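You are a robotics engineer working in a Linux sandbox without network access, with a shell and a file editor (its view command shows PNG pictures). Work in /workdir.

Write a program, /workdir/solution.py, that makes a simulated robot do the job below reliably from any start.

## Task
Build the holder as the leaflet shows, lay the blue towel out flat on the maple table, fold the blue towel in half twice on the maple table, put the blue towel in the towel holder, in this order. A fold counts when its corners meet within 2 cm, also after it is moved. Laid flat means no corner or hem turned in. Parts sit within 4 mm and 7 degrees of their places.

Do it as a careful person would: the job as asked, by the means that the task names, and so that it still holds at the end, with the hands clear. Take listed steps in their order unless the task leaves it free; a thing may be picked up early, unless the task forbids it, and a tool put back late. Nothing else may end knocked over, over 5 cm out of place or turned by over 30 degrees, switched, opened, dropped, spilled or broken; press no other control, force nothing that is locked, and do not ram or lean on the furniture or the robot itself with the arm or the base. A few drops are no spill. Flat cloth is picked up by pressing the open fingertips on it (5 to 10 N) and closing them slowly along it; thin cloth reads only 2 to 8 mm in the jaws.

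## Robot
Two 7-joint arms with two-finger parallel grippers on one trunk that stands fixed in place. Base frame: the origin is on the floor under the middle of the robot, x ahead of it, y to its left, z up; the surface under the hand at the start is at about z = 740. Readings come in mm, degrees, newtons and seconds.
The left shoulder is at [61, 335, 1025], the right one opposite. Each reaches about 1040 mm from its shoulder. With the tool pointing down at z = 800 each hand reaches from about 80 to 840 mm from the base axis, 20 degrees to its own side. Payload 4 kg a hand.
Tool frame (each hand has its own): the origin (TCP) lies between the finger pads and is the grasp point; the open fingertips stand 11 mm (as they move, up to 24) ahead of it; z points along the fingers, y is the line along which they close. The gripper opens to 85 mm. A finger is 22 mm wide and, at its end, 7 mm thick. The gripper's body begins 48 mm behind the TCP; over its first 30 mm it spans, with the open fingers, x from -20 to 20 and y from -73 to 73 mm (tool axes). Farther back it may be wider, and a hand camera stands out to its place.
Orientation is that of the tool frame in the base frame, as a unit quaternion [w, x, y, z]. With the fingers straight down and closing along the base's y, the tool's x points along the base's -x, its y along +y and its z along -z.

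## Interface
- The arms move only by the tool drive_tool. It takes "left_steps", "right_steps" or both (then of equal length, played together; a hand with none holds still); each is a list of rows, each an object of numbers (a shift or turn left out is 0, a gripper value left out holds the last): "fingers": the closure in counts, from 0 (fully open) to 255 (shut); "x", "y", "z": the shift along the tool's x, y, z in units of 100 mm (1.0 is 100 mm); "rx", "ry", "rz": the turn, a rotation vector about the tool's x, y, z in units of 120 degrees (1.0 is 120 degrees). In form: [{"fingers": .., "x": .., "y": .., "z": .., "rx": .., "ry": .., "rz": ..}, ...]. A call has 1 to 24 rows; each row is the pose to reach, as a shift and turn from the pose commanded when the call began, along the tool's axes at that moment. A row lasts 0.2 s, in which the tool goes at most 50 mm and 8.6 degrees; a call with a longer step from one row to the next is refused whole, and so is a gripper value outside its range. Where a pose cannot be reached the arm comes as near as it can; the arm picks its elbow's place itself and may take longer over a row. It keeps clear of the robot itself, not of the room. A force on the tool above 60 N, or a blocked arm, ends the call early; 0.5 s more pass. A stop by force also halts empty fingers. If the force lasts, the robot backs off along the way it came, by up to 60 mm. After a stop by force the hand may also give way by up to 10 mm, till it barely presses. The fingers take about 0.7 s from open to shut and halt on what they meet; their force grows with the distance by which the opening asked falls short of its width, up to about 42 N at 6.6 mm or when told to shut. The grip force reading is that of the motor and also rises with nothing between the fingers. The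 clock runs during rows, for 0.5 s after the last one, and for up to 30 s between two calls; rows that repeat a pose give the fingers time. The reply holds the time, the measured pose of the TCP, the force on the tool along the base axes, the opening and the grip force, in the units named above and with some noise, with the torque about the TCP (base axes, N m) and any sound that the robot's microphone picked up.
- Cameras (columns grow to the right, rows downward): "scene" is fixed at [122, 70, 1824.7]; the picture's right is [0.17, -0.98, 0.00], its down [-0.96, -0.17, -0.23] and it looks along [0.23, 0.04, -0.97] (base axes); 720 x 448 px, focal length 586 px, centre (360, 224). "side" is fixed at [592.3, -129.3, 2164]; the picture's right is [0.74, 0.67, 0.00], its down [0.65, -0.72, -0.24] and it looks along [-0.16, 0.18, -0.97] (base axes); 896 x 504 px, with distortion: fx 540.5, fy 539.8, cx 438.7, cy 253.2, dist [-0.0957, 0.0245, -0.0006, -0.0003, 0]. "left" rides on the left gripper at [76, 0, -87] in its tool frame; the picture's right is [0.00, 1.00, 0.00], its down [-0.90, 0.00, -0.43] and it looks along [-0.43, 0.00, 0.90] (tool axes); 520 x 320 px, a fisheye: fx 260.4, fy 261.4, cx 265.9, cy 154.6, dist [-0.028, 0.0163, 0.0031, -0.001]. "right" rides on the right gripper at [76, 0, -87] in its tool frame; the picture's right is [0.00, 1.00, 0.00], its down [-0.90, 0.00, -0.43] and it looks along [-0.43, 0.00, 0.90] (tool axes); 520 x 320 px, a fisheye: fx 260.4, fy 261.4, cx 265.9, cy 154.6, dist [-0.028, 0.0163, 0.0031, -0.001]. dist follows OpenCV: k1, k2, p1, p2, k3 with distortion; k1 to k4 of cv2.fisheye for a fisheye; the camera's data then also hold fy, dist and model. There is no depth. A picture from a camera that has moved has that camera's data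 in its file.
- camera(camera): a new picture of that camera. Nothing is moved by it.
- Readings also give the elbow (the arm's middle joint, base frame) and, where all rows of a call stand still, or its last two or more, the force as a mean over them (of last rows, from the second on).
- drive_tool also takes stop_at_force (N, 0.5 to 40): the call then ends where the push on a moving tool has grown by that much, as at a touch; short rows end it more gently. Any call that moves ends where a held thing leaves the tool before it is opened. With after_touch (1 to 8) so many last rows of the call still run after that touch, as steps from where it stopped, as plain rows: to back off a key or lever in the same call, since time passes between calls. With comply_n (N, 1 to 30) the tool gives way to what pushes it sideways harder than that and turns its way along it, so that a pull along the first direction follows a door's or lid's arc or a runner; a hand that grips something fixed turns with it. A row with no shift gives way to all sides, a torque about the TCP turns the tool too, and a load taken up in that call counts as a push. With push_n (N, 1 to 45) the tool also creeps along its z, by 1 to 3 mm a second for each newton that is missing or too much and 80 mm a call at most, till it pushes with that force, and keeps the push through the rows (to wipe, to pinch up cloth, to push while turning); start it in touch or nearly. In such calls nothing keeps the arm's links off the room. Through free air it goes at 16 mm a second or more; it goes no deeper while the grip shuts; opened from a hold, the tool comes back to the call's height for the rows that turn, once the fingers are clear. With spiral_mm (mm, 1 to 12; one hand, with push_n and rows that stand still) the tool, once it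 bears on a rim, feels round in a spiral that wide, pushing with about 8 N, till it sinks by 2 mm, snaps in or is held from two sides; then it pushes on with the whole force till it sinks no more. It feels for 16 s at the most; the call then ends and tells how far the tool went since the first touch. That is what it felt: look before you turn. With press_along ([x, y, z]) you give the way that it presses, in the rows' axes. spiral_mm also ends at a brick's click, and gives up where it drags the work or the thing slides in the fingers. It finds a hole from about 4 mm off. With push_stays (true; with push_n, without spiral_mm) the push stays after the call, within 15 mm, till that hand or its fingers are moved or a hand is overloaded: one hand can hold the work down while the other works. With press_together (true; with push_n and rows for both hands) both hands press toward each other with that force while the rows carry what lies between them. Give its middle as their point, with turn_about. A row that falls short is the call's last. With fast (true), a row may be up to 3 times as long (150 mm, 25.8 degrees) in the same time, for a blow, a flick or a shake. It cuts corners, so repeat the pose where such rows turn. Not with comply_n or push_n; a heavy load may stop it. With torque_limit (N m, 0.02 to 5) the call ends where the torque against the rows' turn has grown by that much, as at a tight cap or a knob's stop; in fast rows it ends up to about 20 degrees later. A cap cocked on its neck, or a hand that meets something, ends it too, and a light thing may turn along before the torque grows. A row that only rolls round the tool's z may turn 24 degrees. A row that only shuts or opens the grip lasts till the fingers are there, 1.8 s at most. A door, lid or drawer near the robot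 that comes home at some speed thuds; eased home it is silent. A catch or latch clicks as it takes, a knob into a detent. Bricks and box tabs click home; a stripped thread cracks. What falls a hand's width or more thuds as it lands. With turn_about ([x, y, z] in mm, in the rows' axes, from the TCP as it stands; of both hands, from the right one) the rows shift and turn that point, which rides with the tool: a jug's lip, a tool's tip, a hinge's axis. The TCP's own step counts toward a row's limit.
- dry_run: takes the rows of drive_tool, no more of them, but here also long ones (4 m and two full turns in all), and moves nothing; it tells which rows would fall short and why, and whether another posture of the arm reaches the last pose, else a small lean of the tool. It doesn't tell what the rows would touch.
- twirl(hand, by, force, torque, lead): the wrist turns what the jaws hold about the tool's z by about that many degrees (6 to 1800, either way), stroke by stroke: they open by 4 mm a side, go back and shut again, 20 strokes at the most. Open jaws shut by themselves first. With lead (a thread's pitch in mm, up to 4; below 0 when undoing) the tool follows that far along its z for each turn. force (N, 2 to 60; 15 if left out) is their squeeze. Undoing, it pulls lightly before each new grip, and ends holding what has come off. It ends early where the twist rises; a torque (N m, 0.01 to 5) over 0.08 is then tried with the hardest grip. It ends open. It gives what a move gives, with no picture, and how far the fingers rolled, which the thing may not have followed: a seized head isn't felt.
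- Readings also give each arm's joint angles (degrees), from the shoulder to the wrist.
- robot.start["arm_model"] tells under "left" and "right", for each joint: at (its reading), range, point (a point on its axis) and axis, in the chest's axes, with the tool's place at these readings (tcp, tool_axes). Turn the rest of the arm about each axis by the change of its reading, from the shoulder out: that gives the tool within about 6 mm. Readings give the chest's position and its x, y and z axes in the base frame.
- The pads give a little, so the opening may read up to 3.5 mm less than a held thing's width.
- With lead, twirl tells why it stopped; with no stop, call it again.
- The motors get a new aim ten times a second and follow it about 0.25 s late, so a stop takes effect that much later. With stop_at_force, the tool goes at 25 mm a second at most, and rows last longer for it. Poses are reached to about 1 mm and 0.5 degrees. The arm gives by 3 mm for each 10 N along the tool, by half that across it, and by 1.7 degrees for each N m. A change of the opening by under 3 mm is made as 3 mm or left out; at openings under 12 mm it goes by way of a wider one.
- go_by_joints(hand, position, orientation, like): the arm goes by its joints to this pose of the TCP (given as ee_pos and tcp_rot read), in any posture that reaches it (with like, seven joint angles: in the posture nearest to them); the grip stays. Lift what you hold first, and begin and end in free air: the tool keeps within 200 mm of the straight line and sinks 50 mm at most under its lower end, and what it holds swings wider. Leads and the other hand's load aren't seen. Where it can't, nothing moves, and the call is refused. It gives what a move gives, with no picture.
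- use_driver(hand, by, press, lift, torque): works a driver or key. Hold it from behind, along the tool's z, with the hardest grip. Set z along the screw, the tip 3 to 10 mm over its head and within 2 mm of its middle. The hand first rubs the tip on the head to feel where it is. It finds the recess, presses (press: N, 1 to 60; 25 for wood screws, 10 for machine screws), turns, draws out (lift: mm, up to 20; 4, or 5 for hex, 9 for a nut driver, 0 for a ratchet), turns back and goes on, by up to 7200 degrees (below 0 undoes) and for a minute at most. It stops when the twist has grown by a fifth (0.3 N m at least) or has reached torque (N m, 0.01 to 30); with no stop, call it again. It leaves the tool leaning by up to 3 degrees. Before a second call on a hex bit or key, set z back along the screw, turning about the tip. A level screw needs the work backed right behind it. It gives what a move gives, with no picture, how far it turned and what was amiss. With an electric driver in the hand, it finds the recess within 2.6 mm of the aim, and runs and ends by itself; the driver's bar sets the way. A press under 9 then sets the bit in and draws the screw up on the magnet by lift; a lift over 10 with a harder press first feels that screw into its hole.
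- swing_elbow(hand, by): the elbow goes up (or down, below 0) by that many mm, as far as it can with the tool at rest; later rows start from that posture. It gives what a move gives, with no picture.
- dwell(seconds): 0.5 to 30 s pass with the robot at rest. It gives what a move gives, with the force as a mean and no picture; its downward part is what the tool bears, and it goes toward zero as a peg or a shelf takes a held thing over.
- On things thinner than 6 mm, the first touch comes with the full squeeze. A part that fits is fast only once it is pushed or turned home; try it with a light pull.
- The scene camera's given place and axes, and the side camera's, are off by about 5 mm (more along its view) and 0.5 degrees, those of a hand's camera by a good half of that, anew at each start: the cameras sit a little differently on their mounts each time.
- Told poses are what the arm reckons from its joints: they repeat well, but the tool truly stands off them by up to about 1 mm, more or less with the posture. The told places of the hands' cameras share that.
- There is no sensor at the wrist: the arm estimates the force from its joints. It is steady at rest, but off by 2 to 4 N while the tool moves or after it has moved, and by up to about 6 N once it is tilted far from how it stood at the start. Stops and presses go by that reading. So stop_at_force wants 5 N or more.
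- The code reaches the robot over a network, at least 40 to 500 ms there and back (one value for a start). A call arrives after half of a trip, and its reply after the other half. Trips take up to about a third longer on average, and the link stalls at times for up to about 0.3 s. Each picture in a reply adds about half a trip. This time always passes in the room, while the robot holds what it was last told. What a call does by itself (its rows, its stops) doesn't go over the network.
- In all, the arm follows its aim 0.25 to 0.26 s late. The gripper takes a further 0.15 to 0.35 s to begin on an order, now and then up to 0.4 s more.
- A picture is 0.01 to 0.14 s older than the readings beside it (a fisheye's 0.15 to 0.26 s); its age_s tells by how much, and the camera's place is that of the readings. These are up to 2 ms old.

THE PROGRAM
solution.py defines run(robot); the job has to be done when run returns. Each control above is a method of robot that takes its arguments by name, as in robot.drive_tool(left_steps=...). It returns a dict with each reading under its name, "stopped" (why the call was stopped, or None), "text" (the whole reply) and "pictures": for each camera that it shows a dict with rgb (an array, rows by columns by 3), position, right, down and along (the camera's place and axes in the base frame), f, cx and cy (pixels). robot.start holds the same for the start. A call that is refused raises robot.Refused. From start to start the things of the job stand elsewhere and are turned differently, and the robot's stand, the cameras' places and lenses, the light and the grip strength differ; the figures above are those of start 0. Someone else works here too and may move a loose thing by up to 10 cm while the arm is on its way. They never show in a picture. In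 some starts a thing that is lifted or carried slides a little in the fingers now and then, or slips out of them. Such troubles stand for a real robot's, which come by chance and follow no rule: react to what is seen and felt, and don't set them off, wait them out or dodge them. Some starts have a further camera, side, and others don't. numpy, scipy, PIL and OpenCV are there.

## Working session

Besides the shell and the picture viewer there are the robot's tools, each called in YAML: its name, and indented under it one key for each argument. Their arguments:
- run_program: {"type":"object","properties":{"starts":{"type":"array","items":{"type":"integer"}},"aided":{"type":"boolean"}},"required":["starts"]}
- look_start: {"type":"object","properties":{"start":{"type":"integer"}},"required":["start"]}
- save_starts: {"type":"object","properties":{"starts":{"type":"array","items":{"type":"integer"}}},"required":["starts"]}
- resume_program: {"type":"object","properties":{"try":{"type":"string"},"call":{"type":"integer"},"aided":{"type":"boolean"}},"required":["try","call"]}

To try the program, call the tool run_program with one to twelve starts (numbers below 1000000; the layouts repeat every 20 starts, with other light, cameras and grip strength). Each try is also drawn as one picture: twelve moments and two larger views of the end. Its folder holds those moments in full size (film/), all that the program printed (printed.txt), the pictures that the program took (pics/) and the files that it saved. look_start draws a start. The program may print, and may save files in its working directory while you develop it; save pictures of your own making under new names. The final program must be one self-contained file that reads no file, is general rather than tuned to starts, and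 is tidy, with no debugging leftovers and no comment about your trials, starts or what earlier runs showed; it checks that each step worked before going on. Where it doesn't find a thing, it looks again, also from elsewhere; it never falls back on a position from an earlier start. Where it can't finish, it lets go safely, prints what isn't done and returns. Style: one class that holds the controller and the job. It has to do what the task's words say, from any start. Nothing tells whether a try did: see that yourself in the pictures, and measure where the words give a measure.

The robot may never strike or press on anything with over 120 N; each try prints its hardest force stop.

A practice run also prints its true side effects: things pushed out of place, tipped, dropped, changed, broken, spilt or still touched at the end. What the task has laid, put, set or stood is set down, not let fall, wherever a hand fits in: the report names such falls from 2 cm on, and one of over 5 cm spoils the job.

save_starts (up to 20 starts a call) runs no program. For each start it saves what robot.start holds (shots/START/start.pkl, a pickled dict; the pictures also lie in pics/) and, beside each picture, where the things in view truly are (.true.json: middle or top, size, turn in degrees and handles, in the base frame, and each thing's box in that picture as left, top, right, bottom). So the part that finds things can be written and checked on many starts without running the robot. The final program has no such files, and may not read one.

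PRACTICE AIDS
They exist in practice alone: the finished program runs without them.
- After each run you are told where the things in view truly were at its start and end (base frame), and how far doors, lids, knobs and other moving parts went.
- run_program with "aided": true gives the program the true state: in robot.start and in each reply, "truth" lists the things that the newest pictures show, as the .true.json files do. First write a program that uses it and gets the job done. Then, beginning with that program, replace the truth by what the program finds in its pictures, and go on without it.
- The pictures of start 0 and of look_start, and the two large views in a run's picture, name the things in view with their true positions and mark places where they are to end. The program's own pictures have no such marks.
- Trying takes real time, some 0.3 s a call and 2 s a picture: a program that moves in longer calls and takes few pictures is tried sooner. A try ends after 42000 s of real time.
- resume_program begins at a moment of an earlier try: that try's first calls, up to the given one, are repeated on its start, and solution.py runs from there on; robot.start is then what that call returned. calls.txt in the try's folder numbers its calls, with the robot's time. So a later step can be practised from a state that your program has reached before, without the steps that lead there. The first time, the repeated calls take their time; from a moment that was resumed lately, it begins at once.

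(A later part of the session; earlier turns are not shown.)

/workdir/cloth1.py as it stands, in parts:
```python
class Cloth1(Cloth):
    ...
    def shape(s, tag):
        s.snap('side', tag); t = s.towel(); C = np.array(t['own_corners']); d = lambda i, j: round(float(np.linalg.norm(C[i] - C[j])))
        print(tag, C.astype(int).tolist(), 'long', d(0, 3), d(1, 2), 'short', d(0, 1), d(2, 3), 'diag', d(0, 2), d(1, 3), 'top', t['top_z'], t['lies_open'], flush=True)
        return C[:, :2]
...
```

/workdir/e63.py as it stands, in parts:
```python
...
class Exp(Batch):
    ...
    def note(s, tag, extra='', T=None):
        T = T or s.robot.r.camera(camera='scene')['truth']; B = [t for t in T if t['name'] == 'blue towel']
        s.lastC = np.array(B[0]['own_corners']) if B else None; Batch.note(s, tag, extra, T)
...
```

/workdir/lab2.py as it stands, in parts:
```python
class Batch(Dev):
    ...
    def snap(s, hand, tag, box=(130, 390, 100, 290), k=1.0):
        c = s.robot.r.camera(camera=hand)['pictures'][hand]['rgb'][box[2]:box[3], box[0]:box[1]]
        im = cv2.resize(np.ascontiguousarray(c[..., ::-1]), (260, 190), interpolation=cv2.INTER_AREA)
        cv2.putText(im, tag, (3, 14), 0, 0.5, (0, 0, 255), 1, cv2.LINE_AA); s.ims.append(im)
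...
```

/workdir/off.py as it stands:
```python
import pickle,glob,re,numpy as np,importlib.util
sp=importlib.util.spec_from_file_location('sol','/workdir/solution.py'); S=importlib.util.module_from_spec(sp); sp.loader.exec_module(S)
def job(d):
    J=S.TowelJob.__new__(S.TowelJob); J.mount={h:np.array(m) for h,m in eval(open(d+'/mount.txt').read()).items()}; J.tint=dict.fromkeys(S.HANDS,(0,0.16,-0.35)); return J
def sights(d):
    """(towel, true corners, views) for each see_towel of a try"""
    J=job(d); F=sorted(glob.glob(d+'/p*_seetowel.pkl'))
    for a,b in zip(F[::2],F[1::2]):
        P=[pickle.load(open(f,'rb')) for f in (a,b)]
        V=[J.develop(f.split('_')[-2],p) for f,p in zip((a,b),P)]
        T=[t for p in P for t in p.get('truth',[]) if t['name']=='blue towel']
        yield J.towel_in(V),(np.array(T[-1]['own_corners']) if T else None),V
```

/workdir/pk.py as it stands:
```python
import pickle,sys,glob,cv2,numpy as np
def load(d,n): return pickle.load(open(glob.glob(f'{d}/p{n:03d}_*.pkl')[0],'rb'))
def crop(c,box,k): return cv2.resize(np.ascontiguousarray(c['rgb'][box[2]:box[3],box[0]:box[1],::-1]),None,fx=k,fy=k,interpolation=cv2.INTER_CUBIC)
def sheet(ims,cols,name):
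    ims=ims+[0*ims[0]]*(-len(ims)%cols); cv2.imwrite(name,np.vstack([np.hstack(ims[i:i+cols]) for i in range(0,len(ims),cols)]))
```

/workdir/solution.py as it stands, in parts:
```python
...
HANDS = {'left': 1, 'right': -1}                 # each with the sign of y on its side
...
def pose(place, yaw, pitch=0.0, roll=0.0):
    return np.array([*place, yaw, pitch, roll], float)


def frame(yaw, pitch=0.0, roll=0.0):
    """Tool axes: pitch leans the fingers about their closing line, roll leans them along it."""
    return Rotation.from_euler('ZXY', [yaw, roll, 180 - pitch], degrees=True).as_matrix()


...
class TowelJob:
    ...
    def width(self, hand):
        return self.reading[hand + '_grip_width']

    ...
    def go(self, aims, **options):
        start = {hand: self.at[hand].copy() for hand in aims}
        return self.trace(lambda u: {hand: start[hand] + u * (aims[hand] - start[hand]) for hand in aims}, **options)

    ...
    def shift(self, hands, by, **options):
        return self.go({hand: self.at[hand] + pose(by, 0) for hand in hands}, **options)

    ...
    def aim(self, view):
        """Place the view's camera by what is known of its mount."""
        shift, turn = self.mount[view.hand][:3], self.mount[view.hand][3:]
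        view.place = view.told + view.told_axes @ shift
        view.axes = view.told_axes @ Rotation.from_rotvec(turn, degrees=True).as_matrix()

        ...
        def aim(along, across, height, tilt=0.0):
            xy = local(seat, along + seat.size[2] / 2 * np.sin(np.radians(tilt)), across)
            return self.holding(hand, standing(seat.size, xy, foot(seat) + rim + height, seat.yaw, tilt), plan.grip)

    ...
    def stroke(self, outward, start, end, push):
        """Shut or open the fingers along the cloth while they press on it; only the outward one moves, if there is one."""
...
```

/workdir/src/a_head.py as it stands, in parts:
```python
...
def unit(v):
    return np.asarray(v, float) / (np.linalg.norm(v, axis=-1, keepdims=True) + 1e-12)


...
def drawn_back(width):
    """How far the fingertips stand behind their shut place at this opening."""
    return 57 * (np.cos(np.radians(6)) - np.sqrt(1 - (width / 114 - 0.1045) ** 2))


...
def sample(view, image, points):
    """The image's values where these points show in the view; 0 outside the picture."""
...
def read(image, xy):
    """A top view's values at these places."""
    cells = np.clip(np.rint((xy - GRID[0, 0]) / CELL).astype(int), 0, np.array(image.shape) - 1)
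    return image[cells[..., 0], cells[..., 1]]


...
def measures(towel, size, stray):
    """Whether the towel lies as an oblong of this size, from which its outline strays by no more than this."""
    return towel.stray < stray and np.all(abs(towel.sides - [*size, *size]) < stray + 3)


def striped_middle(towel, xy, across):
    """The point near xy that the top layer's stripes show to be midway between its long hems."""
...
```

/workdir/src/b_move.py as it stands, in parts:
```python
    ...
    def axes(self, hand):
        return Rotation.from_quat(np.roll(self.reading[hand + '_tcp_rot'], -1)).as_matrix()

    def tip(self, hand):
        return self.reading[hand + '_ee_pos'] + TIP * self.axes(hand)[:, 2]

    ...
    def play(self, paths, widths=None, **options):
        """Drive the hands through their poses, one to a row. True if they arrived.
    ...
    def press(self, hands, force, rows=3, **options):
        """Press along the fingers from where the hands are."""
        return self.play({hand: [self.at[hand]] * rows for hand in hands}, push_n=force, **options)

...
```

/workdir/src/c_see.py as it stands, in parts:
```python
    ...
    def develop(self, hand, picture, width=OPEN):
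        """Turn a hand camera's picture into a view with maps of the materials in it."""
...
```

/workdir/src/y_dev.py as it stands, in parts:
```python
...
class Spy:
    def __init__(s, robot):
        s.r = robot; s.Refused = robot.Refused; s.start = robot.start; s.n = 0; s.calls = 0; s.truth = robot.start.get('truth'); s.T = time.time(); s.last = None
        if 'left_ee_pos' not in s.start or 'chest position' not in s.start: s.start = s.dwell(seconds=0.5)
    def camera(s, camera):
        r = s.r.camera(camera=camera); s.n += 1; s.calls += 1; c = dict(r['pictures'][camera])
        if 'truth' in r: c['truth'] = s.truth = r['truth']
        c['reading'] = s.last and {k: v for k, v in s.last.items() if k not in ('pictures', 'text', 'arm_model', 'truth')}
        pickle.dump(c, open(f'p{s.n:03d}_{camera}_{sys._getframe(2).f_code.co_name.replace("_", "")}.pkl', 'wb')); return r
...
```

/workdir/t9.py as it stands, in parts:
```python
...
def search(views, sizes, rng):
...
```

```bash
cd /workdir; cat > t35.py <<'E'
from off import *
S_=S
res={'280':'G','281':'B','282':'G?','283':'B?','284':'B','285':'B','286':'B','288':'G','289':'B','290':'?','291':'?','322':'B','340':'B','341':'B','342':'G','343':'G','344':'G','345':'B','346':'G','347':'B','349':'G','351':'G'}
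rows=[]
for d in sorted(glob.glob('runs/078_start*')+glob.glob('runs/081_start322')+glob.glob('runs/084_start*')):
    if d[-3:] not in res: continue
    for t,C,V in sights(d):
        if t is None or C is None: continue
        if S.measures(t,S.HALF,17) and np.linalg.norm(C[2]-C[1])<15:
            a,b,c,dd=t.corners
            right,left=(S.striped_middle(t,(n+f)/2,S.unit(f-n)) for n,f in ((a,b),(dd,c)))
            print(d[-3:],res[d[-3:]].ljust(3),'pinch-bottom %.1f  pinch-top %.1f | from far: bottom %.1f top %.1f | near: bottom %.1f top %.1f'%(left[0]-(C[0,0]+C[1,0])/2,left[0]-(C[2,0]+C[3,0])/2,C[0,0]-left[0],C[3,0]-left[0],left[0]-C[1,0],left[0]-C[2,0]),'outline-mid %.1f'%(left[0]-(c[0]+dd[0])/2),'w %.1f'%t.sides[2], 'dy',(C[3,1]-C[0,1]).round(1),(C[2,1]-C[1,1]).round(1))
            break
E
python t35.py | sort -k2,2
```

```text
290 ?   pinch-bottom 1.5  pinch-top -0.0 | from far: bottom 136.0 top 138.0 | near: bottom 139.0 top 138.0 outline-mid 3.0 w 282.0 dy 1.0 5.0
291 ?   pinch-bottom 1.5  pinch-top 0.5 | from far: bottom 136.0 top 137.0 | near: bottom 139.0 top 138.0 outline-mid 0.8 w 276.6 dy 0.0 1.0
281 B   pinch-bottom 2.7  pinch-top 0.7 | from far: bottom 134.3 top 136.3 | near: bottom 139.7 top 137.7 outline-mid 1.1 w 279.1 dy 1.0 4.0
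284 B   pinch-bottom 1.0  pinch-top 0.0 | from far: bottom 135.5 top 136.5 | near: bottom 137.5 top 136.5 outline-mid 0.2 w 277.5 dy 2.0 3.0
285 B   pinch-bottom 3.0  pinch-top -0.5 | from far: bottom 134.0 top 138.0 | near: bottom 140.0 top 137.0 outline-mid 2.2 w 278.5 dy 1.0 12.0
286 B   pinch-bottom 1.5  pinch-top -0.5 | from far: bottom 135.0 top 137.0 | near: bottom 138.0 top 136.0 outline-mid 1.6 w 278.6 dy 0.0 7.0
289 B   pinch-bottom 2.8  pinch-top 0.3 | from far: bottom 134.2 top 136.2 | near: bottom 139.8 top 136.8 outline-mid 1.4 w 278.8 dy 1.0 0.0
322 B   pinch-bottom -5.7  pinch-top -1.2 | from far: bottom 141.7 top 137.7 | near: bottom 130.3 top 135.3 outline-mid 0.2 w 276.7 dy 2.0 6.0
340 B   pinch-bottom 0.0  pinch-top 0.0 | from far: bottom 136.5 top 136.5 | near: bottom 136.5 top 136.5 outline-mid -1.0 w 279.6 dy 2.0 3.0
341 B   pinch-bottom -0.4  pinch-top -1.4 | from far: bottom 137.9 top 137.9 | near: bottom 137.1 top 135.1 outline-mid 0.2 w 280.2 dy 2.0 1.0
345 B   pinch-bottom 2.8  pinch-top 1.8 | from far: bottom 132.2 top 134.2 | near: bottom 137.8 top 137.8 outline-mid 0.4 w 279.3 dy 1.0 5.0
347 B   pinch-bottom 2.3  pinch-top -0.2 | from far: bottom 134.2 top 137.2 | near: bottom 138.8 top 136.8 outline-mid -0.8 w 283.2 dy 0.0 5.0
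283 B?  pinch-bottom 1.7  pinch-top 1.7 | from far: bottom 135.8 top 134.8 | near: bottom 139.2 top 138.2 outline-mid 1.1 w 278.7 dy 0.0 3.0
280 G   pinch-bottom -0.0  pinch-top 1.0 | from far: bottom 137.0 top 135.0 | near: bottom 137.0 top 137.0 outline-mid 1.0 w 279.3 dy 2.0 4.0
288 G   pinch-bottom -0.2  pinch-top 1.3 | from far: bottom 138.2 top 137.2 | near: bottom 137.8 top 139.8 outline-mid 0.2 w 275.1 dy 4.0 -1.0
342 G   pinch-bottom -0.6  pinch-top 0.4 | from far: bottom 137.1 top 137.1 | near: bottom 135.9 top 137.9 outline-mid 0.2 w 277.6 dy 1.0 5.0
343 G   pinch-bottom -2.1  pinch-top -0.6 | from far: bottom 138.1 top 136.1 | near: bottom 133.9 top 134.9 outline-mid -0.7 w 276.6 dy 1.0 2.0
344 G   pinch-bottom -1.1  pinch-top 0.4 | from far: bottom 137.6 top 135.6 | near: bottom 135.4 top 136.4 outline-mid -0.2 w 276.1 dy 3.0 1.0
346 G   pinch-bottom -3.1  pinch-top -1.6 | from far: bottom 139.1 top 138.1 | near: bottom 132.9 top 134.9 outline-mid -1.8 w 275.2 dy 3.0 0.0
349 G   pinch-bottom -2.3  pinch-top 0.7 | from far: bottom 139.3 top 136.3 | near: bottom 134.7 top 137.7 outline-mid 0.1 w 276.1 dy 3.0 5.0
351 G   pinch-bottom -2.9  pinch-top -0.9 | from far: bottom 139.4 top 137.4 | near: bottom 133.6 top 135.6 outline-mid -0.7 w 278.5 dy 3.0 1.0
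282 G?  pinch-bottom 1.6  pinch-top 11.6 | from far: bottom 136.9 top 116.9 | near: bottom 140.1 top 140.1 outline-mid 3.0 w 274.5 dy -14.0 1.0
```

```bash
cd /workdir; d=runs/084_start345; cut -c1-200 $d/say.txt | tail -12; sed -n 100,120p $d/calls.txt | cut -c1-150; grep -E '^#(10[2-9]|11[0-2]) ' $d/log.txt | cut -c1-330; cat e62.py | head -40; ls runs | tail -28 | tr '\n' ' '
```

```text
gap 298 #66 t143(1058)  l: [ 400.7  306.6 1023.3] F[-0.5, -1.0, 0.5] w2.4 r: [ 400.5    7.5 1022.6] F[-0.1, 0.7, 1.2] w2.4
SEE p16 stray 6 sides [268. 386. 275. 394.] mid [397. 160.] | open 0.99 top 750 L 389 390 S 263 267 D 475 467 [[531,-36,1],[268,-33,1],[264,357,6],[531,353,1]] #82 t172(1326) 
BEGIN 1 #82 t172(1326) 
askew 12 #82 t172(1326) 
SEE p18 stray 5 sides [275. 194. 279. 196.] mid [411. 127.] | open 0.53 top 750 L 3 5 S 270 272 D 270 272 [[545,223,1],[275,218,8],[275,223,9],[547,224,3]] #102 t226(1718) 
BEGIN 2 #102 t226(1718) 
centre [412.   29.8] [412.8 224.8] outline [409.   29.8] [412.4 224.8] #102 t226(1718) 
SLIPPED #115 t259(2086)  l: [413.8 207.6 741.2] F[-1.1, 0.8, 5.0] w41.3 r: [412.8  45.  741.6] F[-1.4, -0.2, 4.4] w40.8
SEE p22 stray 15 sides [265. 196. 279. 195.] mid [411. 120.] | open 0.5 top 756 L 6 24 S 274 251 D 257 268 [[548,212,1],[274,204,9],[291,221,6],[542,214,2]] #125 t274(2168) 
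BEGIN O #125 t274(2168) 
390.0 [548. 208.] 0.69 a-96 i174 [542.  18.] 0.99 a84 i174 #125 t274(2168) 
gap 114 #148 t322(2645) stopped l: [ 397.8  214.1 1030.4] F[-0.9, -2.6, -1.1] w2.9 r: [ 400.9   96.  1022.2] F[-0.8, 3.7, 1.1] w3.6
100 225.5 s drive_tool
101 225.6 s camera
102 225.9 s camera
103 229.4 s drive_tool
104 230.6 s drive_tool
105 233.5 s drive_tool
106 234.8 s drive_tool
107 237.8 s drive_tool
108 237.9 s camera
109 239.0 s drive_tool
110 247.0 s drive_tool
111 248.3 s drive_tool
112 248.4 s camera
113 248.6 s camera
114 249.5 s drive_tool
115 250.7 s drive_tool
116 259.1 s drive_tool
117 261.4 s drive_tool
118 262.6 s drive_tool
119 264.3 s drive_tool
120 265.5 s drive_tool
#103 play {} clock: 229.4
#104 play {} clock: 230.6
#105 play {'stop_at_force': 9} clock: 233.5
#106 play {'push_n': 9} clock: 234.8
#107 play {'push_n': 9} clock: 237.8
#109 play {} clock: 239.0
#110 play {} clock: 247.0
#111 play {} clock: 248.3
V2 = dict(A=(40, 22, 9, 8.2), B=(40, 14, 9, 8.2), C=(44, 22, 9, 8.2), D=(44, 14, 7, 7.0), E=(48, 24, 9, 8.2), F=(37, 18, 9, 7.7), G=(84, 24, 9, 7.7), H=(42, 26, 12, 9))
V3 = [(20, 16), (26, 17), (20, 20), (14, 16), (20, 12), (26, 21)]
class Exp(Batch):
    PUSH, EASE = 9, 8.2
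    def cn(s, tag):
        if s.stage in '234' and tag in ('closed', 'hung', 'low') or s.stage + tag in ('4over', '4free'): s.note(s.stage + tag); s.now = s.lastC
        if s.stage == '2' and tag in ('tent', 'closed', 'lifted') or s.stage in '34' and tag in ('touch', 'closed'):
            s.robot.camera('left'); s.note('pic', (s.stage + tag, s.robot.n), s.robot.truth)
    def note(s, tag, extra='', T=None):
        T = T or s.robot.r.camera(camera='scene')['truth']; B = [t for t in T if t['name'] == 'blue towel']
        s.lastC = np.array(B[0]['own_corners']) if B else None; Batch.note(s, tag, extra, T)
    def veto(s):
        if s.stage != '2': return False
        s.probes -= 1
        if s.probes >= 0: return True
        if s.now is None: return False
        m = s.now[:, 0] - s.before[:, 0]
        return abs(m[2] - m[3] - m[1] + m[0]) > 8
    def pack_towel(s):
        slack = n = r = settled = 0
        for attempt in range(60):
            if time.time() - s.robot.T > s.limit: return
            towel = s.see_towel(); T = s.true('blue towel')[0]; s.before = C = np.array(T['own_corners'])
            off = max(np.linalg.norm(C[3] - C[0]), np.linalg.norm(C[2] - C[1])); M = max(np.linalg.norm(a - b) for a in C for b in C)
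            s.PUSH, s.EASE = 7, 7
            try:
                if inside(s.base, towel.outline, -15).any():
                    s.begin('F', towel); s.fetch(towel)
                elif measures(towel, FLAT, 11 + slack):
                    s.begin('1', towel); s.fold_once(towel); slack = 0
                elif measures(towel, HALF, 17) and off < 18 and T['top_z'] < 762:
                    name = 'ABCDEFGH'[(s.k + 3 * n) % 8] if s.probes > 0 else 'ABCDEF'[(s.k // 3 * 2 + s.k % 3 + n) % 6]
                    W, pause, s.PUSH, s.EASE = V2[name]; n += 1; settled = 0
                    s.begin('2', towel); s.note('var', name, s.robot.truth); s.fold_again(towel, W, pause)
                elif measures(towel, PACKET, 14) and M < 26:
                    s.LEAN, s.PIN = V3[(s.k + r) % 6]; r += 1
                    s.begin('3' if settled < 2 else '4', towel); s.note('var', (s.LEAN, s.PIN), s.robot.truth)
                    if settled < 2: s.settle(towel); settled += 1
                    else: s.stow(towel); s.begin('5', s.see_stowed())
                else:
080_start310 080_start311 081_start320 081_start321 081_start322 081_start323 081_start324 081_start325 081_start326 081_start327 081_start328 081_start329 081_start330 081_start331 082_start322 083_start323 084_start340 084_start341 084_start342 084_start343 084_start344 084_start345 084_start346 084_start347 084_start348 084_start349 084_start350 084_start351 
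```

```bash
cd /workdir; cat > t36.py <<'E'
import re,sys,numpy as np,glob
from off import S
from scipy.spatial.transform import Rotation as R
for d in sorted(glob.glob('runs/084_start*')):
    txt=open(d+'/log.txt').read(); L=re.split(r'\n(?=#\d+ )',txt)
    N=[eval(l) for l in open(d+'/note.txt')]; c0=[n[1] for n in N if n[0] in('at2','atT')]
    if not c0: continue
    o=[]
    for b in L:
        n=int(re.match(r'#(\d+)',b).group(1))
        if n<c0[0] or 'push_n' not in b.split('\n')[0] or len(o)>(7 if d[-3:] in('340','343','346') else 1): continue
        g=lambda k:np.array(eval(re.search(k+r': (.*)',b).group(1)))
        s=''
        for h in ('left','right'):
            p=g(h+'_ee_pos'); A=R.from_quat(np.roll(g(h+'_tcp_rot'),-1)).as_matrix(); w=g(h+'_grip_width')
            low=[min((p+A@[a,sg*(w/2+b_),24-S.drawn_back(w)])[2] for a in(-11,11) for b_ in(0,7))-740 for sg in(-1,1)]
            s+=f' {h[0]} x{(p+24*A[:,2])[0]:.1f} w{w:.0f} z{low[0]:.1f},{low[1]:.1f} F{g(h+"_contact_force")}'
        o.append(f"   #{n} {re.search(r'push_n.: ([0-9.]+)',b).group(1)}{s}")
    print(d[-3:]); print('\n'.join(o))
E
python t36.py
```

```text
340
   #110 9 l x410.8 w41 z2.1,2.2 F[-0.5  1.6  9.9] r x412.2 w41 z1.1,1.3 F[-0.1 -1.7  9.3]
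   #111 9 l x412.9 w20 z2.0,2.3 F[ 1.6 -1.1  9.6] r x411.9 w20 z1.2,1.1 F[-1.1 -1.2  8.8]
   #113 9 l x412.8 w19 z2.1,2.3 F[ 1.8 -1.3  7.5] r x411.9 w20 z1.2,1.1 F[-1.1 -1.4  8.9]
   #114 9 l x411.7 w42 z1.8,2.2 F[0.5 0.3 8.7] r x412.7 w41 z1.3,1.3 F[-1.4 -1.9  8.7]
   #118 3 l x410.3 w40 z2.7,2.7 F[ 0.8 -1.1  3.9] r x412.5 w41 z1.1,1.2 F[-0.3  0.   3.2]
   #119 3 l x410.5 w19 z2.6,2.5 F[ 0.2 -1.4  3.7] r x412.4 w20 z1.2,1.2 F[-0.1  0.   2.9]
   #121 3 l x410.5 w19 z2.7,2.6 F[ 0.1 -1.   2.5] r x412.4 w20 z1.2,1.2 F[-0.2  0.   2.9]
   #122 3 l x410.2 w40 z2.5,2.4 F[-0.4 -1.3  3.6] r x412.3 w41 z1.4,1.4 F[-0.5  0.5  2.5]
341
   #109 9 l x414.2 w40 z1.7,1.7 F[-0.9  2.   8.9] r x412.3 w41 z1.2,1.3 F[-0.8 -3.2  9.7]
   #110 9 l x415.7 w20 z1.7,1.8 F[0.8 1.9 9.8] r x412.2 w22 z1.0,0.9 F[-0.1  0.8  8.1]
342
   #108 9 l x412.2 w45 z2.1,2.1 F[-2.8  1.2 10.1] r x412.1 w44 z1.5,1.6 F[-1.5 -0.2  9.5]
   #109 9 l x412.6 w21 z2.4,2.4 F[-1.   1.1  8.4] r x412.2 w22 z1.4,1.4 F[-2.1  1.3  9.9]
343
   #108 18 l x412.2 w42 z1.6,1.6 F[-1.6 -0.7 19.3] r x411.6 w40 z1.2,1.2 F[-1.9 -1.5 18.3]
   #109 18 l x413.5 w20 z1.6,1.7 F[ 0.2 -2.1 17.3] r x411.0 w20 z1.2,1.1 F[-2.1  2.1 17.5]
   #111 18 l x413.6 w20 z1.6,1.7 F[ 0.1 -2.1 17.5] r x411.0 w20 z1.2,1.1 F[-2.2  2.2 17.5]
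   #112 18 l x413.5 w43 z0.8,1.1 F[ 0.5 -0.6 18.6] r x414.2 w43 z0.5,-0.5 F[-0.4  0.1 15.9]
   #116 9 l x411.7 w56 z1.7,2.0 F[ 0.4  0.  11.3] r x411.4 w57 z1.1,1.1 F[-0.3  0.  10.1]
   #117 9 l x411.3 w36 z1.8,2.1 F[ 0.3 -0.6  9.1] r x410.4 w36 z0.6,0.6 F[-0.7  2.   8.3]
   #119 9 l x411.3 w36 z1.8,2.1 F[ 0.6 -0.5  9.1] r x410.5 w36 z0.6,0.6 F[-0.7  2.   8.4]
   #120 9 l x412.1 w57 z1.9,1.8 F[-0.4 -1.7  9.2] r x411.3 w58 z0.9,0.9 F[-0.9  1.8  8.4]
344
   #106 9 l x410.1 w40 z2.3,2.3 F[-0.3  0.4  8.5] r x412.7 w40 z1.3,1.0 F[-2.1 -1.7  9.7]
   #107 9 l x411.2 w14 z2.2,2.3 F[ 1.3 -1.   9.3] r x413.8 w13 z1.2,1.0 F[-0.9  1.   8.6]
345
   #106 9 l x412.5 w38 z2.2,2.1 F[-1.1  2.3  7.8] r x412.5 w37 z1.4,1.2 F[-2.8 -2.4  9.1]
   #107 9 l x414.0 w18 z2.0,2.1 F[0.4 1.2 9. ] r x413.8 w16 z1.5,1.2 F[-1.3 -1.3  8.7]
346
   #106 9 l x412.4 w84 z1.8,1.9 F[-1.1 -1.5  9.5] r x411.9 w84 z1.6,1.5 F[ 0.8 -2.1  8.1]
   #107 9 l x412.7 w62 z1.8,1.9 F[ 0.6 -1.2  6.7] r x411.8 w62 z1.5,1.4 F[0.4 1.9 9.5]
   #109 9 l x412.6 w63 z1.8,1.9 F[ 0.6 -0.4  8.7] r x411.8 w62 z1.5,1.4 F[0.5 1.7 9.3]
   #110 9 l x411.9 w84 z1.6,1.8 F[0.  1.1 9.3] r x412.1 w85 z1.4,1.3 F[ 0.4 -0.6  8.1]
   #114 9 l x411.9 w40 z2.3,2.4 F[-1.4 -0.4  8.8] r x411.5 w40 z2.0,2.0 F[-1.4  0.   8.8]
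   #115 9 l x412.7 w20 z2.3,2.4 F[-0.2  0.   8.7] r x413.5 w21 z1.9,1.8 F[0.4 0.1 9.9]
   #117 9 l x412.7 w20 z2.3,2.4 F[-0.2  0.1  8.5] r x413.2 w20 z1.9,1.9 F[ 0.  -0.5 10. ]
   #118 9 l x413.1 w41 z2.1,2.2 F[-1.1 -1.3  9.7] r x412.3 w42 z1.7,1.6 F[0.  0.3 8.7]
347
   #108 7 l x412.2 w44 z2.4,2.6 F[2.2 2.6 8.2] r x409.1 w45 z0.8,0.9 F[-2.3 -2.   8.1]
   #109 7 l x412.1 w14 z2.6,2.7 F[3.1 3.5 7. ] r x410.2 w14 z0.8,0.8 F[-2.2  0.6  7.1]
349
   #108 9 l x410.5 w32 z1.8,1.8 F[-0.8  1.   9.4] r x409.4 w33 z1.4,1.4 F[-0.5 -2.4  9.2]
   #109 9 l x410.0 w12 z1.8,1.8 F[-2.3  0.7  8.5] r x410.2 w13 z2.1,2.0 F[0.  1.  8.4]
351
   #108 9 l x410.8 w49 z2.1,2.1 F[0.9 0.8 9.3] r x412.0 w48 z1.1,0.9 F[-1.6 -1.1  9.1]
   #109 9 l x410.3 w24 z2.3,2.3 F[0.6 3.  9.1] r x412.7 w24 z1.3,1.0 F[-2.3  2.6  9. ]
```

```bash
cd /workdir; cat > t37.py <<'E'
from off import *
from pk import load,sheet
import cv2
from scipy.spatial.transform import Rotation as R
def notch(J,view,tip,out):
    al=np.array([-out[1],out[0]]); u=np.arange(-44,44.1,1.0); v=np.arange(0,36,0.5)
    xy=tip[:2]+u[None,:,None]*al+v[:,None,None]*out
    b=S.sample(view,view.blueness,np.dstack([xy,np.full(xy.shape[:2],742.)]))
    return u,v,b
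ims=[]
for d in sorted(glob.glob('runs/084_start*')):
    N=[eval(l) for l in open(d+'/note.txt')]; var=''; J=job(d)
    for f in sorted(glob.glob(d+'/p*left_seetowel.pkl'))[:1]: J.develop('left',pickle.load(open(f,'rb')))
    for tag,calls,c,w,top,ex in N:
        if tag in('pre','var'): var=ex
        if tag=='pic' and ex[0] in ('T','2tent','2closed'):
            p=load(d,ex[1]); r=p['reading']; A=R.from_quat(np.roll(r['left_tcp_rot'],-1)).as_matrix(); tip=np.array(r['left_ee_pos'])+24*A[:,2]
            view=J.develop('left',p,20); u,v,b=notch(J,view,tip,S.unit(A[:2,0]))
            im=cv2.applyColorMap((np.clip((b[::-1]+0.2)/1.4,0,1)*255).astype(np.uint8),cv2.COLORMAP_JET); im=cv2.resize(im,None,fx=3,fy=1.5,interpolation=cv2.INTER_NEAREST)
            edge=np.array([v[np.flatnonzero(col>0.25).max(initial=0)] for col in b.T])
            depth=np.median(edge[abs(u)>28])-np.convolve(edge,np.ones(3)/3,'same')[abs(u)<14].min()
            cv2.putText(im,f'{d[-3:]} {ex[0]} {depth:.1f} {var}'.replace(', ',','),(3,12),0,0.42,(255,255,255),1); ims.append(im)
sheet(ims,7,'v/a.png')
E
python t37.py
```

```text
(no output)
```

View /workdir/v/a.png

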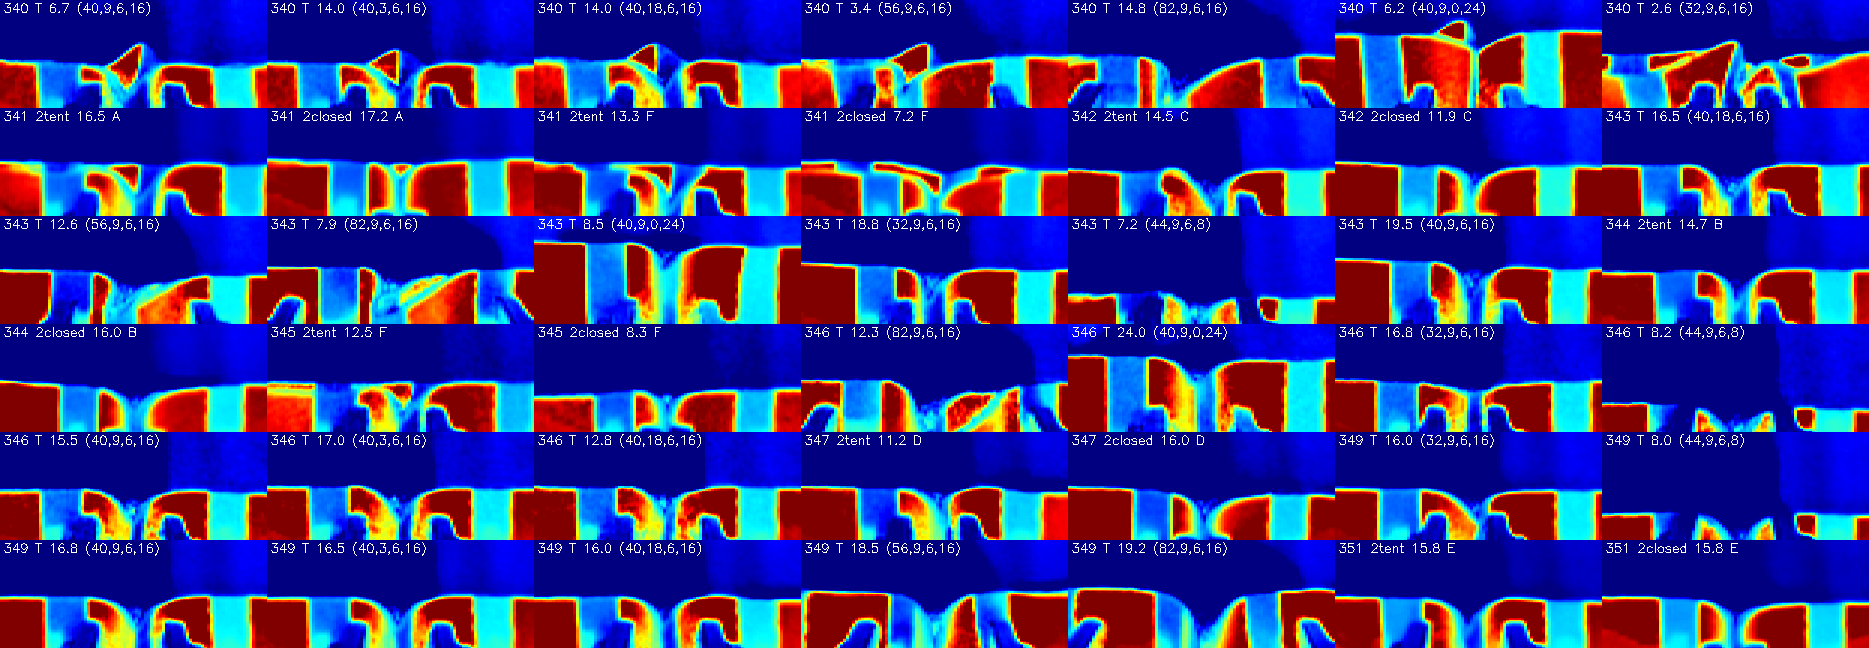

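```bash
cd /workdir; d=runs/084_start341; grep -E 'centre|BEGIN 2' -B1 $d/say.txt | cut -c1-250 | head; sed -n 103,112p $d/calls.txt | cut -c1-150; grep -E '^#(10[5-9]|11[0]) ' $d/log.txt | cut -c1-330; cat $d/mount.txt; echo; sed -n '/^#107 /,/^#108 /p' $d/log.txt | cut -c1-150; cat runs/082_start322/solution.py | tail -40 | cut -c1-220
```

```text
SEE p19 stray 4 sides [279. 195. 280. 196.] mid [411. 146.] | open 0.53 top 751 L 3 5 S 275 273 D 273 275 [[552,240,1],[277,242,2],[279,243,7],[552,242,3]] #105 t255(1807) 
BEGIN 2 #105 t255(1807) 
centre [411.1  48.4] [414.1 244. ] outline [408.9  48.5] [413.8 244. ] #105 t255(1807) 
--
SEE p25 stray 6 sides [279. 194. 279. 197.] mid [409. 145.] | open 0.53 top 753 L 3 13 S 276 264 D 266 274 [[550,242,1],[274,239,2],[284,245,7],[548,240,3]] #149 t362(2577) 
BEGIN 2 #149 t362(2577) 
centre [408.4  46.9] [413.5 242.6] outline [408.   46.9] [410.  242.6] #149 t362(2577) 
103 255.4 s drive_tool
104 255.9 s camera
105 256.5 s camera
106 261.1 s drive_tool
107 262.6 s drive_tool
108 265.6 s drive_tool
109 267.1 s drive_tool
110 271.4 s drive_tool
111 271.8 s camera
112 273.8 s drive_tool
#106 play {} clock: 261.1
#107 play {} clock: 262.6
#108 play {'stop_at_force': 9} clock: 265.6
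#109 play {'push_n': 9} clock: 267.1
#110 play {'push_n': 9} clock: 271.4
{'left': [-1.3753956671807765, -3.345392314095702, -6.929667096927144, 0.01950041785996809, 0.12026339685159518, -0.06867197168249865], 'right': [-0.9546016819481125, -0.5884124621574999, -2.5467983897441964, -0.17608546682563528, -0.1564218170277441, -0.1420802320664436]}
#107 play {} clock: 262.6
left_ee_pos: [413.3, 228.4, 810.4]
left_tcp_rot: [0.039, 0.712, 0.7, -0.04]
left_contact_force: [-1.7, 2.6, 1.1]
left_ft_torque: [-0.37, -0.24, -0.03]
left_grip_width: 40.0
left_finger_force: 0.0
left_joint angles: [22.5, 29.7, 16.2, 121.6, -27.8, 32.0, -73.5]
left_elbow: [256.1, 255.2, 1389.0]
right_ee_pos: [412.0, 60.4, 810.2]
right_tcp_rot: [0.036, -0.704, 0.708, 0.034]
right_contact_force: [0.4, -2.0, 0.6]
right_ft_torque: [0.25, -0.01, 0.05]
right_grip_width: 40.4
right_finger_force: 0.1
right_joint angles: [60.8, 43.1, 24.8, 93.8, -29.8, 45.7, -112.1]
right_elbow: [206.0, -80.1, 1330.0]
left joints allow a turn about the tool's z of: [340.0, -130.0]
right joints allow a turn about the tool's z of: [80.0, -360.0]
chest position: [0.0, -0.1, 1024.8]
chest axes: [[1.0, 0.0, 0.0], [0.0, 1.0, 0.0], [0.0, 0.0, 1.0]]
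#108 play {'stop_at_force': 9} clock: 265.6
import time
def run(robot):
    t = time.time(); robot.dwell(seconds=6); print('wall', round(t) % 10000, round(time.time()) % 10000)
    raise SystemError
```

```bash
cd /workdir; cat > r0.py <<'E'
class Probe(Batch):
    PUSH, EASE = 9, 8.2
    def veto(s): return False
    def cn(s, tag): pass
    def corners(s):
        T = [t for t in s.robot.r.camera(camera='scene')['truth'] if t['name'] == 'blue towel']
        if not T: return ''
        C = np.array(T[0]['own_corners']); return f'x{C[:, 0].astype(int).tolist()} y{(C[:, 1] - C[0, 1]).astype(int).tolist()} z{(C[:, 2] - 740).astype(int).tolist()}'.replace(', ', ',')
    def shot(s, tag):
        c = s.robot.camera('left')['pictures']['left']['rgb'][120:230, 185:345]
        im = cv2.resize(np.ascontiguousarray(c[..., ::-1]), None, fx=1.8, fy=1.8, interpolation=cv2.INTER_CUBIC)
        im = (255 * (im / 255.0) ** 0.65).astype(np.uint8)
        cv2.putText(im, tag, (3, 14), 0, 0.45, (0, 0, 255), 1, cv2.LINE_AA); s.ims.append(im)
        print(tag, f'x{s.tip("left")[0]:.1f} w{s.width("left")}/{s.width("right")}', s.corners())
    def down(s, dx=0, W=46, dy=0, dp=0, dyaw=0, hands=HANDS):
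        aims = {h: s.aims[h] + (pose([dx, dy, 0], dyaw, dp) if h == 'left' else pose([dx, 0, 0], 0)) for h in hands}
        s.go({h: aim + pose([0, 0, 14], 0) for h, aim in aims.items()}, widths=dict.fromkeys(aims, W), hold=3)
        s.go({h: aim + pose(drawn_back(W) * frame(*aim[3:])[:, 2], 0) for h, aim in aims.items()}, step=8, stop_at_force=9)
    def probe(s, W=46, push=9, depth=20, side=0, hands=HANDS, **k):
        s.down(W=W, hands=hands, **k); way = dict.fromkeys(hands, (side, 0))
        s.stroke(way, W, W - depth, push); s.shot(f'W{W} p{push} d{depth} s{side} ' + ' '.join(f'{a}{b}' for a, b in k.items()))
        s.stroke(way, W - depth, W + 1, push); s.shift(hands, [0, 0, 16])
def begin(robot, xl, xr):
    J = Probe(Spy(robot)); J.aims = {h: J.at[h] - pose([0, 0, 45], 0) for h in HANDS}
    J.aims['left'][0], J.aims['right'][0] = xl, xr
    return J
E
cat > r1.py <<'E'
def run(robot):
    J = begin(robot, 414.0, 411.3); print(J.aims)
    for k in (dict(), dict(dx=-2), dict(dx=-4), dict(dx=3), dict(dx=6), dict(push=22), dict(W=66), dict()):
        J.probe(**k)
    J.sheet(4); raise SystemError
E
cat > mkr.sh <<'E'
#!/bin/bash
cd /workdir; cat src/[a-x]_*.py src/y_dev.py lab2.py r0.py $1 > solution.py; python -c "import solution"
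E
chmod +x mkr.sh; ./mkr.sh r1.py
```

```text
(no output)
```

resume_program:
  try: "084_start341"
  call: 107
  aided: true

```text
start 341: the program crashed; ended at 407 s after 73 calls; force stops 0; side effects: none; picture: runs/085_start341/film.png
truly, at the start (base frame, mm): towel holder middle [401.0, -213.0, 749.0], turned -107.0 degrees; side slat middle [402.0, 501.0, 782.0], turned -97.0 degrees; side slat middle [397.0, 461.0, 782.0], turned -97.0 degrees; cross slat middle [392.0, 422.0, 786.0], turned -97.0 degrees; blue towel middle [382.0, 136.0, 761.0], its own corners [[458.0, 46.0, 741.0], [402.0, 133.0, 741.0], [352.0, 297.0, 741.0], [470.0, 141.0, 741.0]], 27% lying open; maple table top [585.0, 120.0, 740.0], turned -90.0 degrees; towel holder top [384.0, -208.0, 759.0], turned -107.0 degrees; slat board middle [397.0, 461.0, 754.0], turned -97.0 degrees; towel holder leaflet middle [716.0, 138.0, 873.0], turned -93.0 degrees
truly, at the end (base frame, mm): towel holder middle [401.0, -213.0, 749.0], turned -107.0 degrees; side slat middle [402.0, 501.0, 782.0], turned -97.0 degrees; side slat middle [397.0, 461.0, 782.0], turned -97.0 degrees; cross slat middle [392.0, 422.0, 786.0], turned -97.0 degrees; blue towel middle [415.0, 152.0, 743.0], its own corners [[538.0, 255.0, 741.0], [279.0, 237.0, 742.0], [293.0, 243.0, 747.0], [538.0, 253.0, 743.0]], 50% lying open; maple table top [585.0, 120.0, 740.0], turned -90.0 degrees; towel holder top [384.0, -208.0, 759.0], turned -107.0 degrees; slat board middle [397.0, 461.0, 754.0], turned -97.0 degrees; towel holder leaflet middle [716.0, 138.0, 873.0], turned -93.0 degrees; inlet elbow middle [591.0, 55.0, 448.0], turned -90.0 degrees; spout collar middle [505.0, -85.0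, 437.0], turned -90.0 degrees; housing board middle [605.0, -10.0, 433.0], turned -90.0 degrees
{'left': array([414. , 225.8, 741.6, -91. ,   6.4,  -0. ]), 'right': array([ 411.3,   62.8,  741.4, -270.3,    5.8,   -0.1])}
W46 p9 d20 s0  x414.0 w24.0/23.6 x[547,284,289,542] y[0,-2,1,1] z[1,2,6,3]
W46 p9 d20 s0 dx-2 x414.0 w24.0/25.2 x[541,284,294,539] y[0,-4,-1,-1] z[1,2,7,3]
W46 p9 d20 s0 dx-4 x409.5 w24.4/24.0 x[535,283,293,534] y[0,-7,-4,-2] z[1,2,7,3]
W46 p9 d20 s0 dx3 x418.7 w25.2/25.2 x[538,289,298,537] y[0,-7,-4,-1] z[1,2,7,3]
W46 p9 d20 s0 dx6 x419.3 w24.4/25.2 x[532,284,294,531] y[0,-14,-10,-2] z[1,2,7,3]
W46 p22 d20 s0  x415.9 w26.8/25.2 x[532,290,299,532] y[0,-11,-8,-2] z[1,2,7,3]
W66 p9 d20 s0  x414.3 w44.4/43.6 x[526,288,302,526] y[0,-15,-10,-2] z[1,2,7,3]
W46 p9 d20 s0  x413.8 w24.0/24.4 x[527,288,303,528] y[0,-15,-10,-2] z[1,2,7,3]
Traceback (most recent call last):
  File "solution.py", line 1474, in run
    J.sheet(4); raise SystemError
                ^^^^^^^^^^^^^^^^^
SystemError
```

```bash
cd /workdir; ls runs/085_start341; cat runs/085_start341/printed.txt | head -12
```

```text
calls.txt
film
film.png
log.txt
p001_left_probe.pkl
p002_left_probe.pkl
p003_left_probe.pkl
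p004_left_probe.pkl
p005_left_probe.pkl
p006_left_probe.pkl
p007_left_probe.pkl
p008_left_probe.pkl
pics
printed.txt
sheet.png
solution.py
{'left': array([414. , 225.8, 741.6, -91. ,   6.4,  -0. ]), 'right': array([ 411.3,   62.8,  741.4, -270.3,    5.8,   -0.1])}
W46 p9 d20 s0  x414.0 w24.0/23.6 x[547,284,289,542] y[0,-2,1,1] z[1,2,6,3]
W46 p9 d20 s0 dx-2 x414.0 w24.0/25.2 x[541,284,294,539] y[0,-4,-1,-1] z[1,2,7,3]
W46 p9 d20 s0 dx-4 x409.5 w24.4/24.0 x[535,283,293,534] y[0,-7,-4,-2] z[1,2,7,3]
W46 p9 d20 s0 dx3 x418.7 w25.2/25.2 x[538,289,298,537] y[0,-7,-4,-1] z[1,2,7,3]
W46 p9 d20 s0 dx6 x419.3 w24.4/25.2 x[532,284,294,531] y[0,-14,-10,-2] z[1,2,7,3]
W46 p22 d20 s0  x415.9 w26.8/25.2 x[532,290,299,532] y[0,-11,-8,-2] z[1,2,7,3]
W66 p9 d20 s0  x414.3 w44.4/43.6 x[526,288,302,526] y[0,-15,-10,-2] z[1,2,7,3]
W46 p9 d20 s0  x413.8 w24.0/24.4 x[527,288,303,528] y[0,-15,-10,-2] z[1,2,7,3]
Traceback (most recent call last):
```

View /workdir/runs/085_start341/sheet.png

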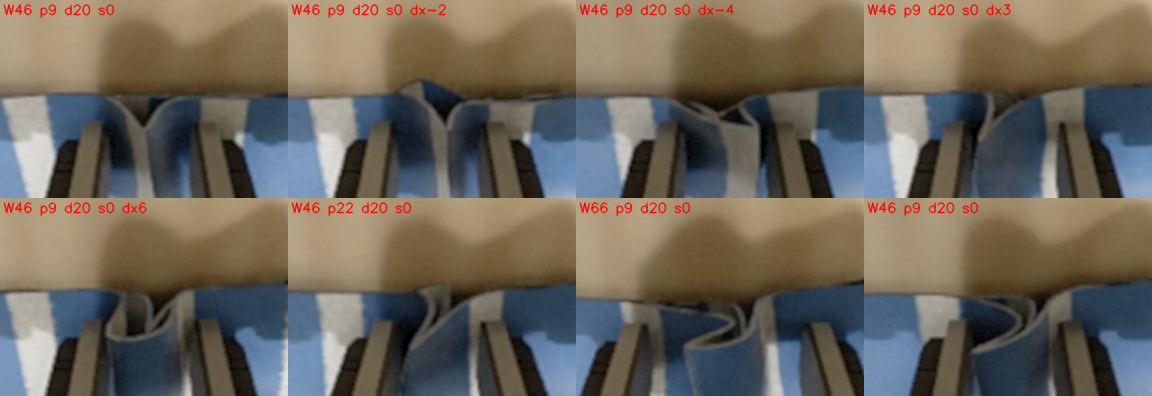

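```bash
cd /workdir; ls -l --time-style=full-iso runs/085_start341 | cut -c30-; ls -l --time-style=full-iso solution.py r1.py| cut -c30-; tail -3 runs/085_start341/calls.txt; sed -n 106,110p runs/085_start341/calls.txt; ls /tmp/bash_jobs.*/ | wc -l
```

```text
850 1970-01-01 00:00:00.000000000 +0000 calls.txt
096 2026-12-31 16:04:22.965353830 +0000 film
008 1970-01-01 00:00:00.000000000 +0000 film.png
847 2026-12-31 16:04:03.045634569 +0000 log.txt
777 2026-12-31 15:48:10.337318282 +0000 p001_left_probe.pkl
777 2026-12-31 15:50:28.720250556 +0000 p002_left_probe.pkl
777 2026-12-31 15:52:54.666949407 +0000 p003_left_probe.pkl
777 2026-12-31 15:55:24.157334137 +0000 p004_left_probe.pkl
777 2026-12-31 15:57:11.810517650 +0000 p005_left_probe.pkl
777 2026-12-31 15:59:22.294262573 +0000 p006_left_probe.pkl
777 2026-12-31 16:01:44.129772419 +0000 p007_left_probe.pkl
777 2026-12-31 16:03:22.023212914 +0000 p008_left_probe.pkl
096 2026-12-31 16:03:26.708675225 +0000 pics
134 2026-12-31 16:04:03.085353104 +0000 printed.txt
585 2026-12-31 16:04:03.081353104 +0000 sheet.png
798 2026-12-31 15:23:09.117414334 +0000 solution.py
9 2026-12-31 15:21:53.748466517 +0000 r1.py
8 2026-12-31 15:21:53.757260659 +0000 solution.py
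178 403.1 s drive_tool
179 406.0 s drive_tool
180 407.1 s drive_tool
106 261.1 s drive_tool
107 262.6 s drive_tool
108 264.3 s drive_tool
109 265.8 s drive_tool
110 267.3 s drive_tool
2
```

```bash
cd /workdir; cat >> r0.py <<'E'
def finish(s, hands, pause, ease):
    s.shift(hands, [0, 0, ease])
    widths = np.arange(pause - 5, -16, -5.0)
    s.play({h: [s.at[h] + pose((drawn_back(max(w, 0)) - drawn_back(pause)) * s.axes(h)[:, 2], 0) for w in widths] for h in hands}, dict.fromkeys(hands, widths))
def trial(robot, x=(414.0, 411.3), W=46, push=9, pause=24, ease=8.2, side=0, first=False, always=False, nudge=0, **k):
    J = begin(robot, *x); tag = f'W{W} p{push} to{pause} s{side} f{int(first)} ' + ' '.join(f'{a}{b}' for a, b in k.items())
    T = lambda: np.array([t for t in robot.camera(camera='scene')['truth'] if t['name'] == 'blue towel'][0]['own_corners'])
    C0 = T(); hands = ['left'] if first else list(HANDS)
    def down(hands):
        aims = {h: J.aims[h] + (pose([k.get('dx', 0), k.get('dy', 0), 11 * (abs(np.sin(np.radians(6 + k.get('dp', 0)))) - 0.105)], k.get('dyaw', 0), k.get('dp', 0)) if h == 'left' else pose([k.get('dx', 0), 0, 0], 0)) for h in hands}
        J.go({h: aim + pose([0, 0, 14], 0) for h, aim in aims.items()}, widths=dict.fromkeys(aims, W), hold=2)
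        J.go({h: aim + pose(drawn_back(W) * frame(*aim[3:])[:, 2], 0) for h, aim in aims.items()}, step=8, stop_at_force=9)
    if first:
        down(['right']); J.stroke({'right': (0, 0)}, W, 0, 7); J.shift(['right'], [0, 0, first]); J.shot('right has it')
    down(hands)
    if nudge: J.press(hands, push); J.shift(['left'], [0, -nudge, 0], push_n=push)
    J.stroke(dict.fromkeys(hands, (side, 0)), W, pause, push); J.shot(tag)
    m = (T() - C0)[:, 0]; share = (m[1] - m[0]) / max(1, m[2] - m[3]); print('moved', m, 'share', round(share, 2))
    if share > 0.75 or always:
        finish(J, hands, pause, ease); J.shift(HANDS, [0, 0, 36], step=10); J.shot('lifted')
    J.sheet(3); raise SystemError
E
cat > q.sh <<'E'
#!/bin/bash
cd /workdir; echo "def run(robot): trial(robot, $1)" > r2.py; ./mkr.sh r2.py; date
E
chmod +x q.sh; ./q.sh "W=70, pause=30, ease=13, always=True"
```

```text
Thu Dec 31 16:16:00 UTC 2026
```

resume_program:
  try: "084_start341"
  call: 107
  aided: true

```text
start 341: the program crashed; ended at 288 s after 13 calls; force stops 0; side effects: dish towel is still touched; picture: runs/086_start341/film.png
truly, at the start (base frame, mm): towel holder middle [401.0, -213.0, 749.0], turned -107.0 degrees; side slat middle [402.0, 501.0, 782.0], turned -97.0 degrees; side slat middle [397.0, 461.0, 782.0], turned -97.0 degrees; cross slat middle [392.0, 422.0, 786.0], turned -97.0 degrees; blue towel middle [382.0, 136.0, 761.0], its own corners [[458.0, 46.0, 741.0], [402.0, 133.0, 741.0], [352.0, 297.0, 741.0], [470.0, 141.0, 741.0]], 27% lying open; maple table top [585.0, 120.0, 740.0], turned -90.0 degrees; towel holder top [384.0, -208.0, 759.0], turned -107.0 degrees; slat board middle [397.0, 461.0, 754.0], turned -97.0 degrees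; towel holder leaflet middle [716.0, 138.0, 873.0], turned -93.0 degrees
truly, at the end (base frame, mm): towel holder middle [401.0, -213.0, 749.0], turned -107.0 degrees; side slat middle [402.0, 501.0, 782.0], turned -97.0 degrees; side slat middle [397.0, 461.0, 782.0], turned -97.0 degrees; cross slat middle [392.0, 422.0, 786.0], turned -97.0 degrees; blue towel middle [408.0, 152.0, 758.0], its own corners [[508.0, 239.0, 741.0], [319.0, 252.0, 742.0], [330.0, 257.0, 747.0], [501.0, 240.0, 743.0]], 37% lying open; maple table top [585.0, 120.0, 740.0], turned -90.0 degrees; towel holder top [384.0, -208.0, 759.0], turned -107.0 degrees; slat board middle [397.0, 461.0, 754.0], turned -97.0 degrees; towel holder leaflet middle [716.0, 138.0, 873.0], turned -93.0 degrees; inlet elbow middle [591.0, 55.0, 448.0], turned -90.0 degrees; spout collar middle [505.0, -85.0, 437.0], turned -90.0 degrees; housing board middle [605.0, -10.0, 433.0], turned -90.0 degrees
W70 p9 to30 s0 f0  x414.2 w29.2/28.4 x[532,298,301,532] y[0,2,4,1] z[1,2,6,3]
moved [-20.  21.  22. -20.] share 0.98
lifted x412.5 w4.0/3.2 x[508,319,330,501] y[0,13,18,1] z[1,2,7,3]
Traceback (most recent call last):
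  File "solution.py", line 1491, in run
    def run(robot): trial(robot, W=70, pause=30, ease=13, always=True)
                    ~~~~~^^^^^^^^^^^^^^^^^^^^^^^^^^^^^^^^^^^^^^^^^^^^^
  File "solution.py", line 1490, in trial
    J.sheet(3); raise SystemError
                ^^^^^^^^^^^^^^^^^
SystemError
```

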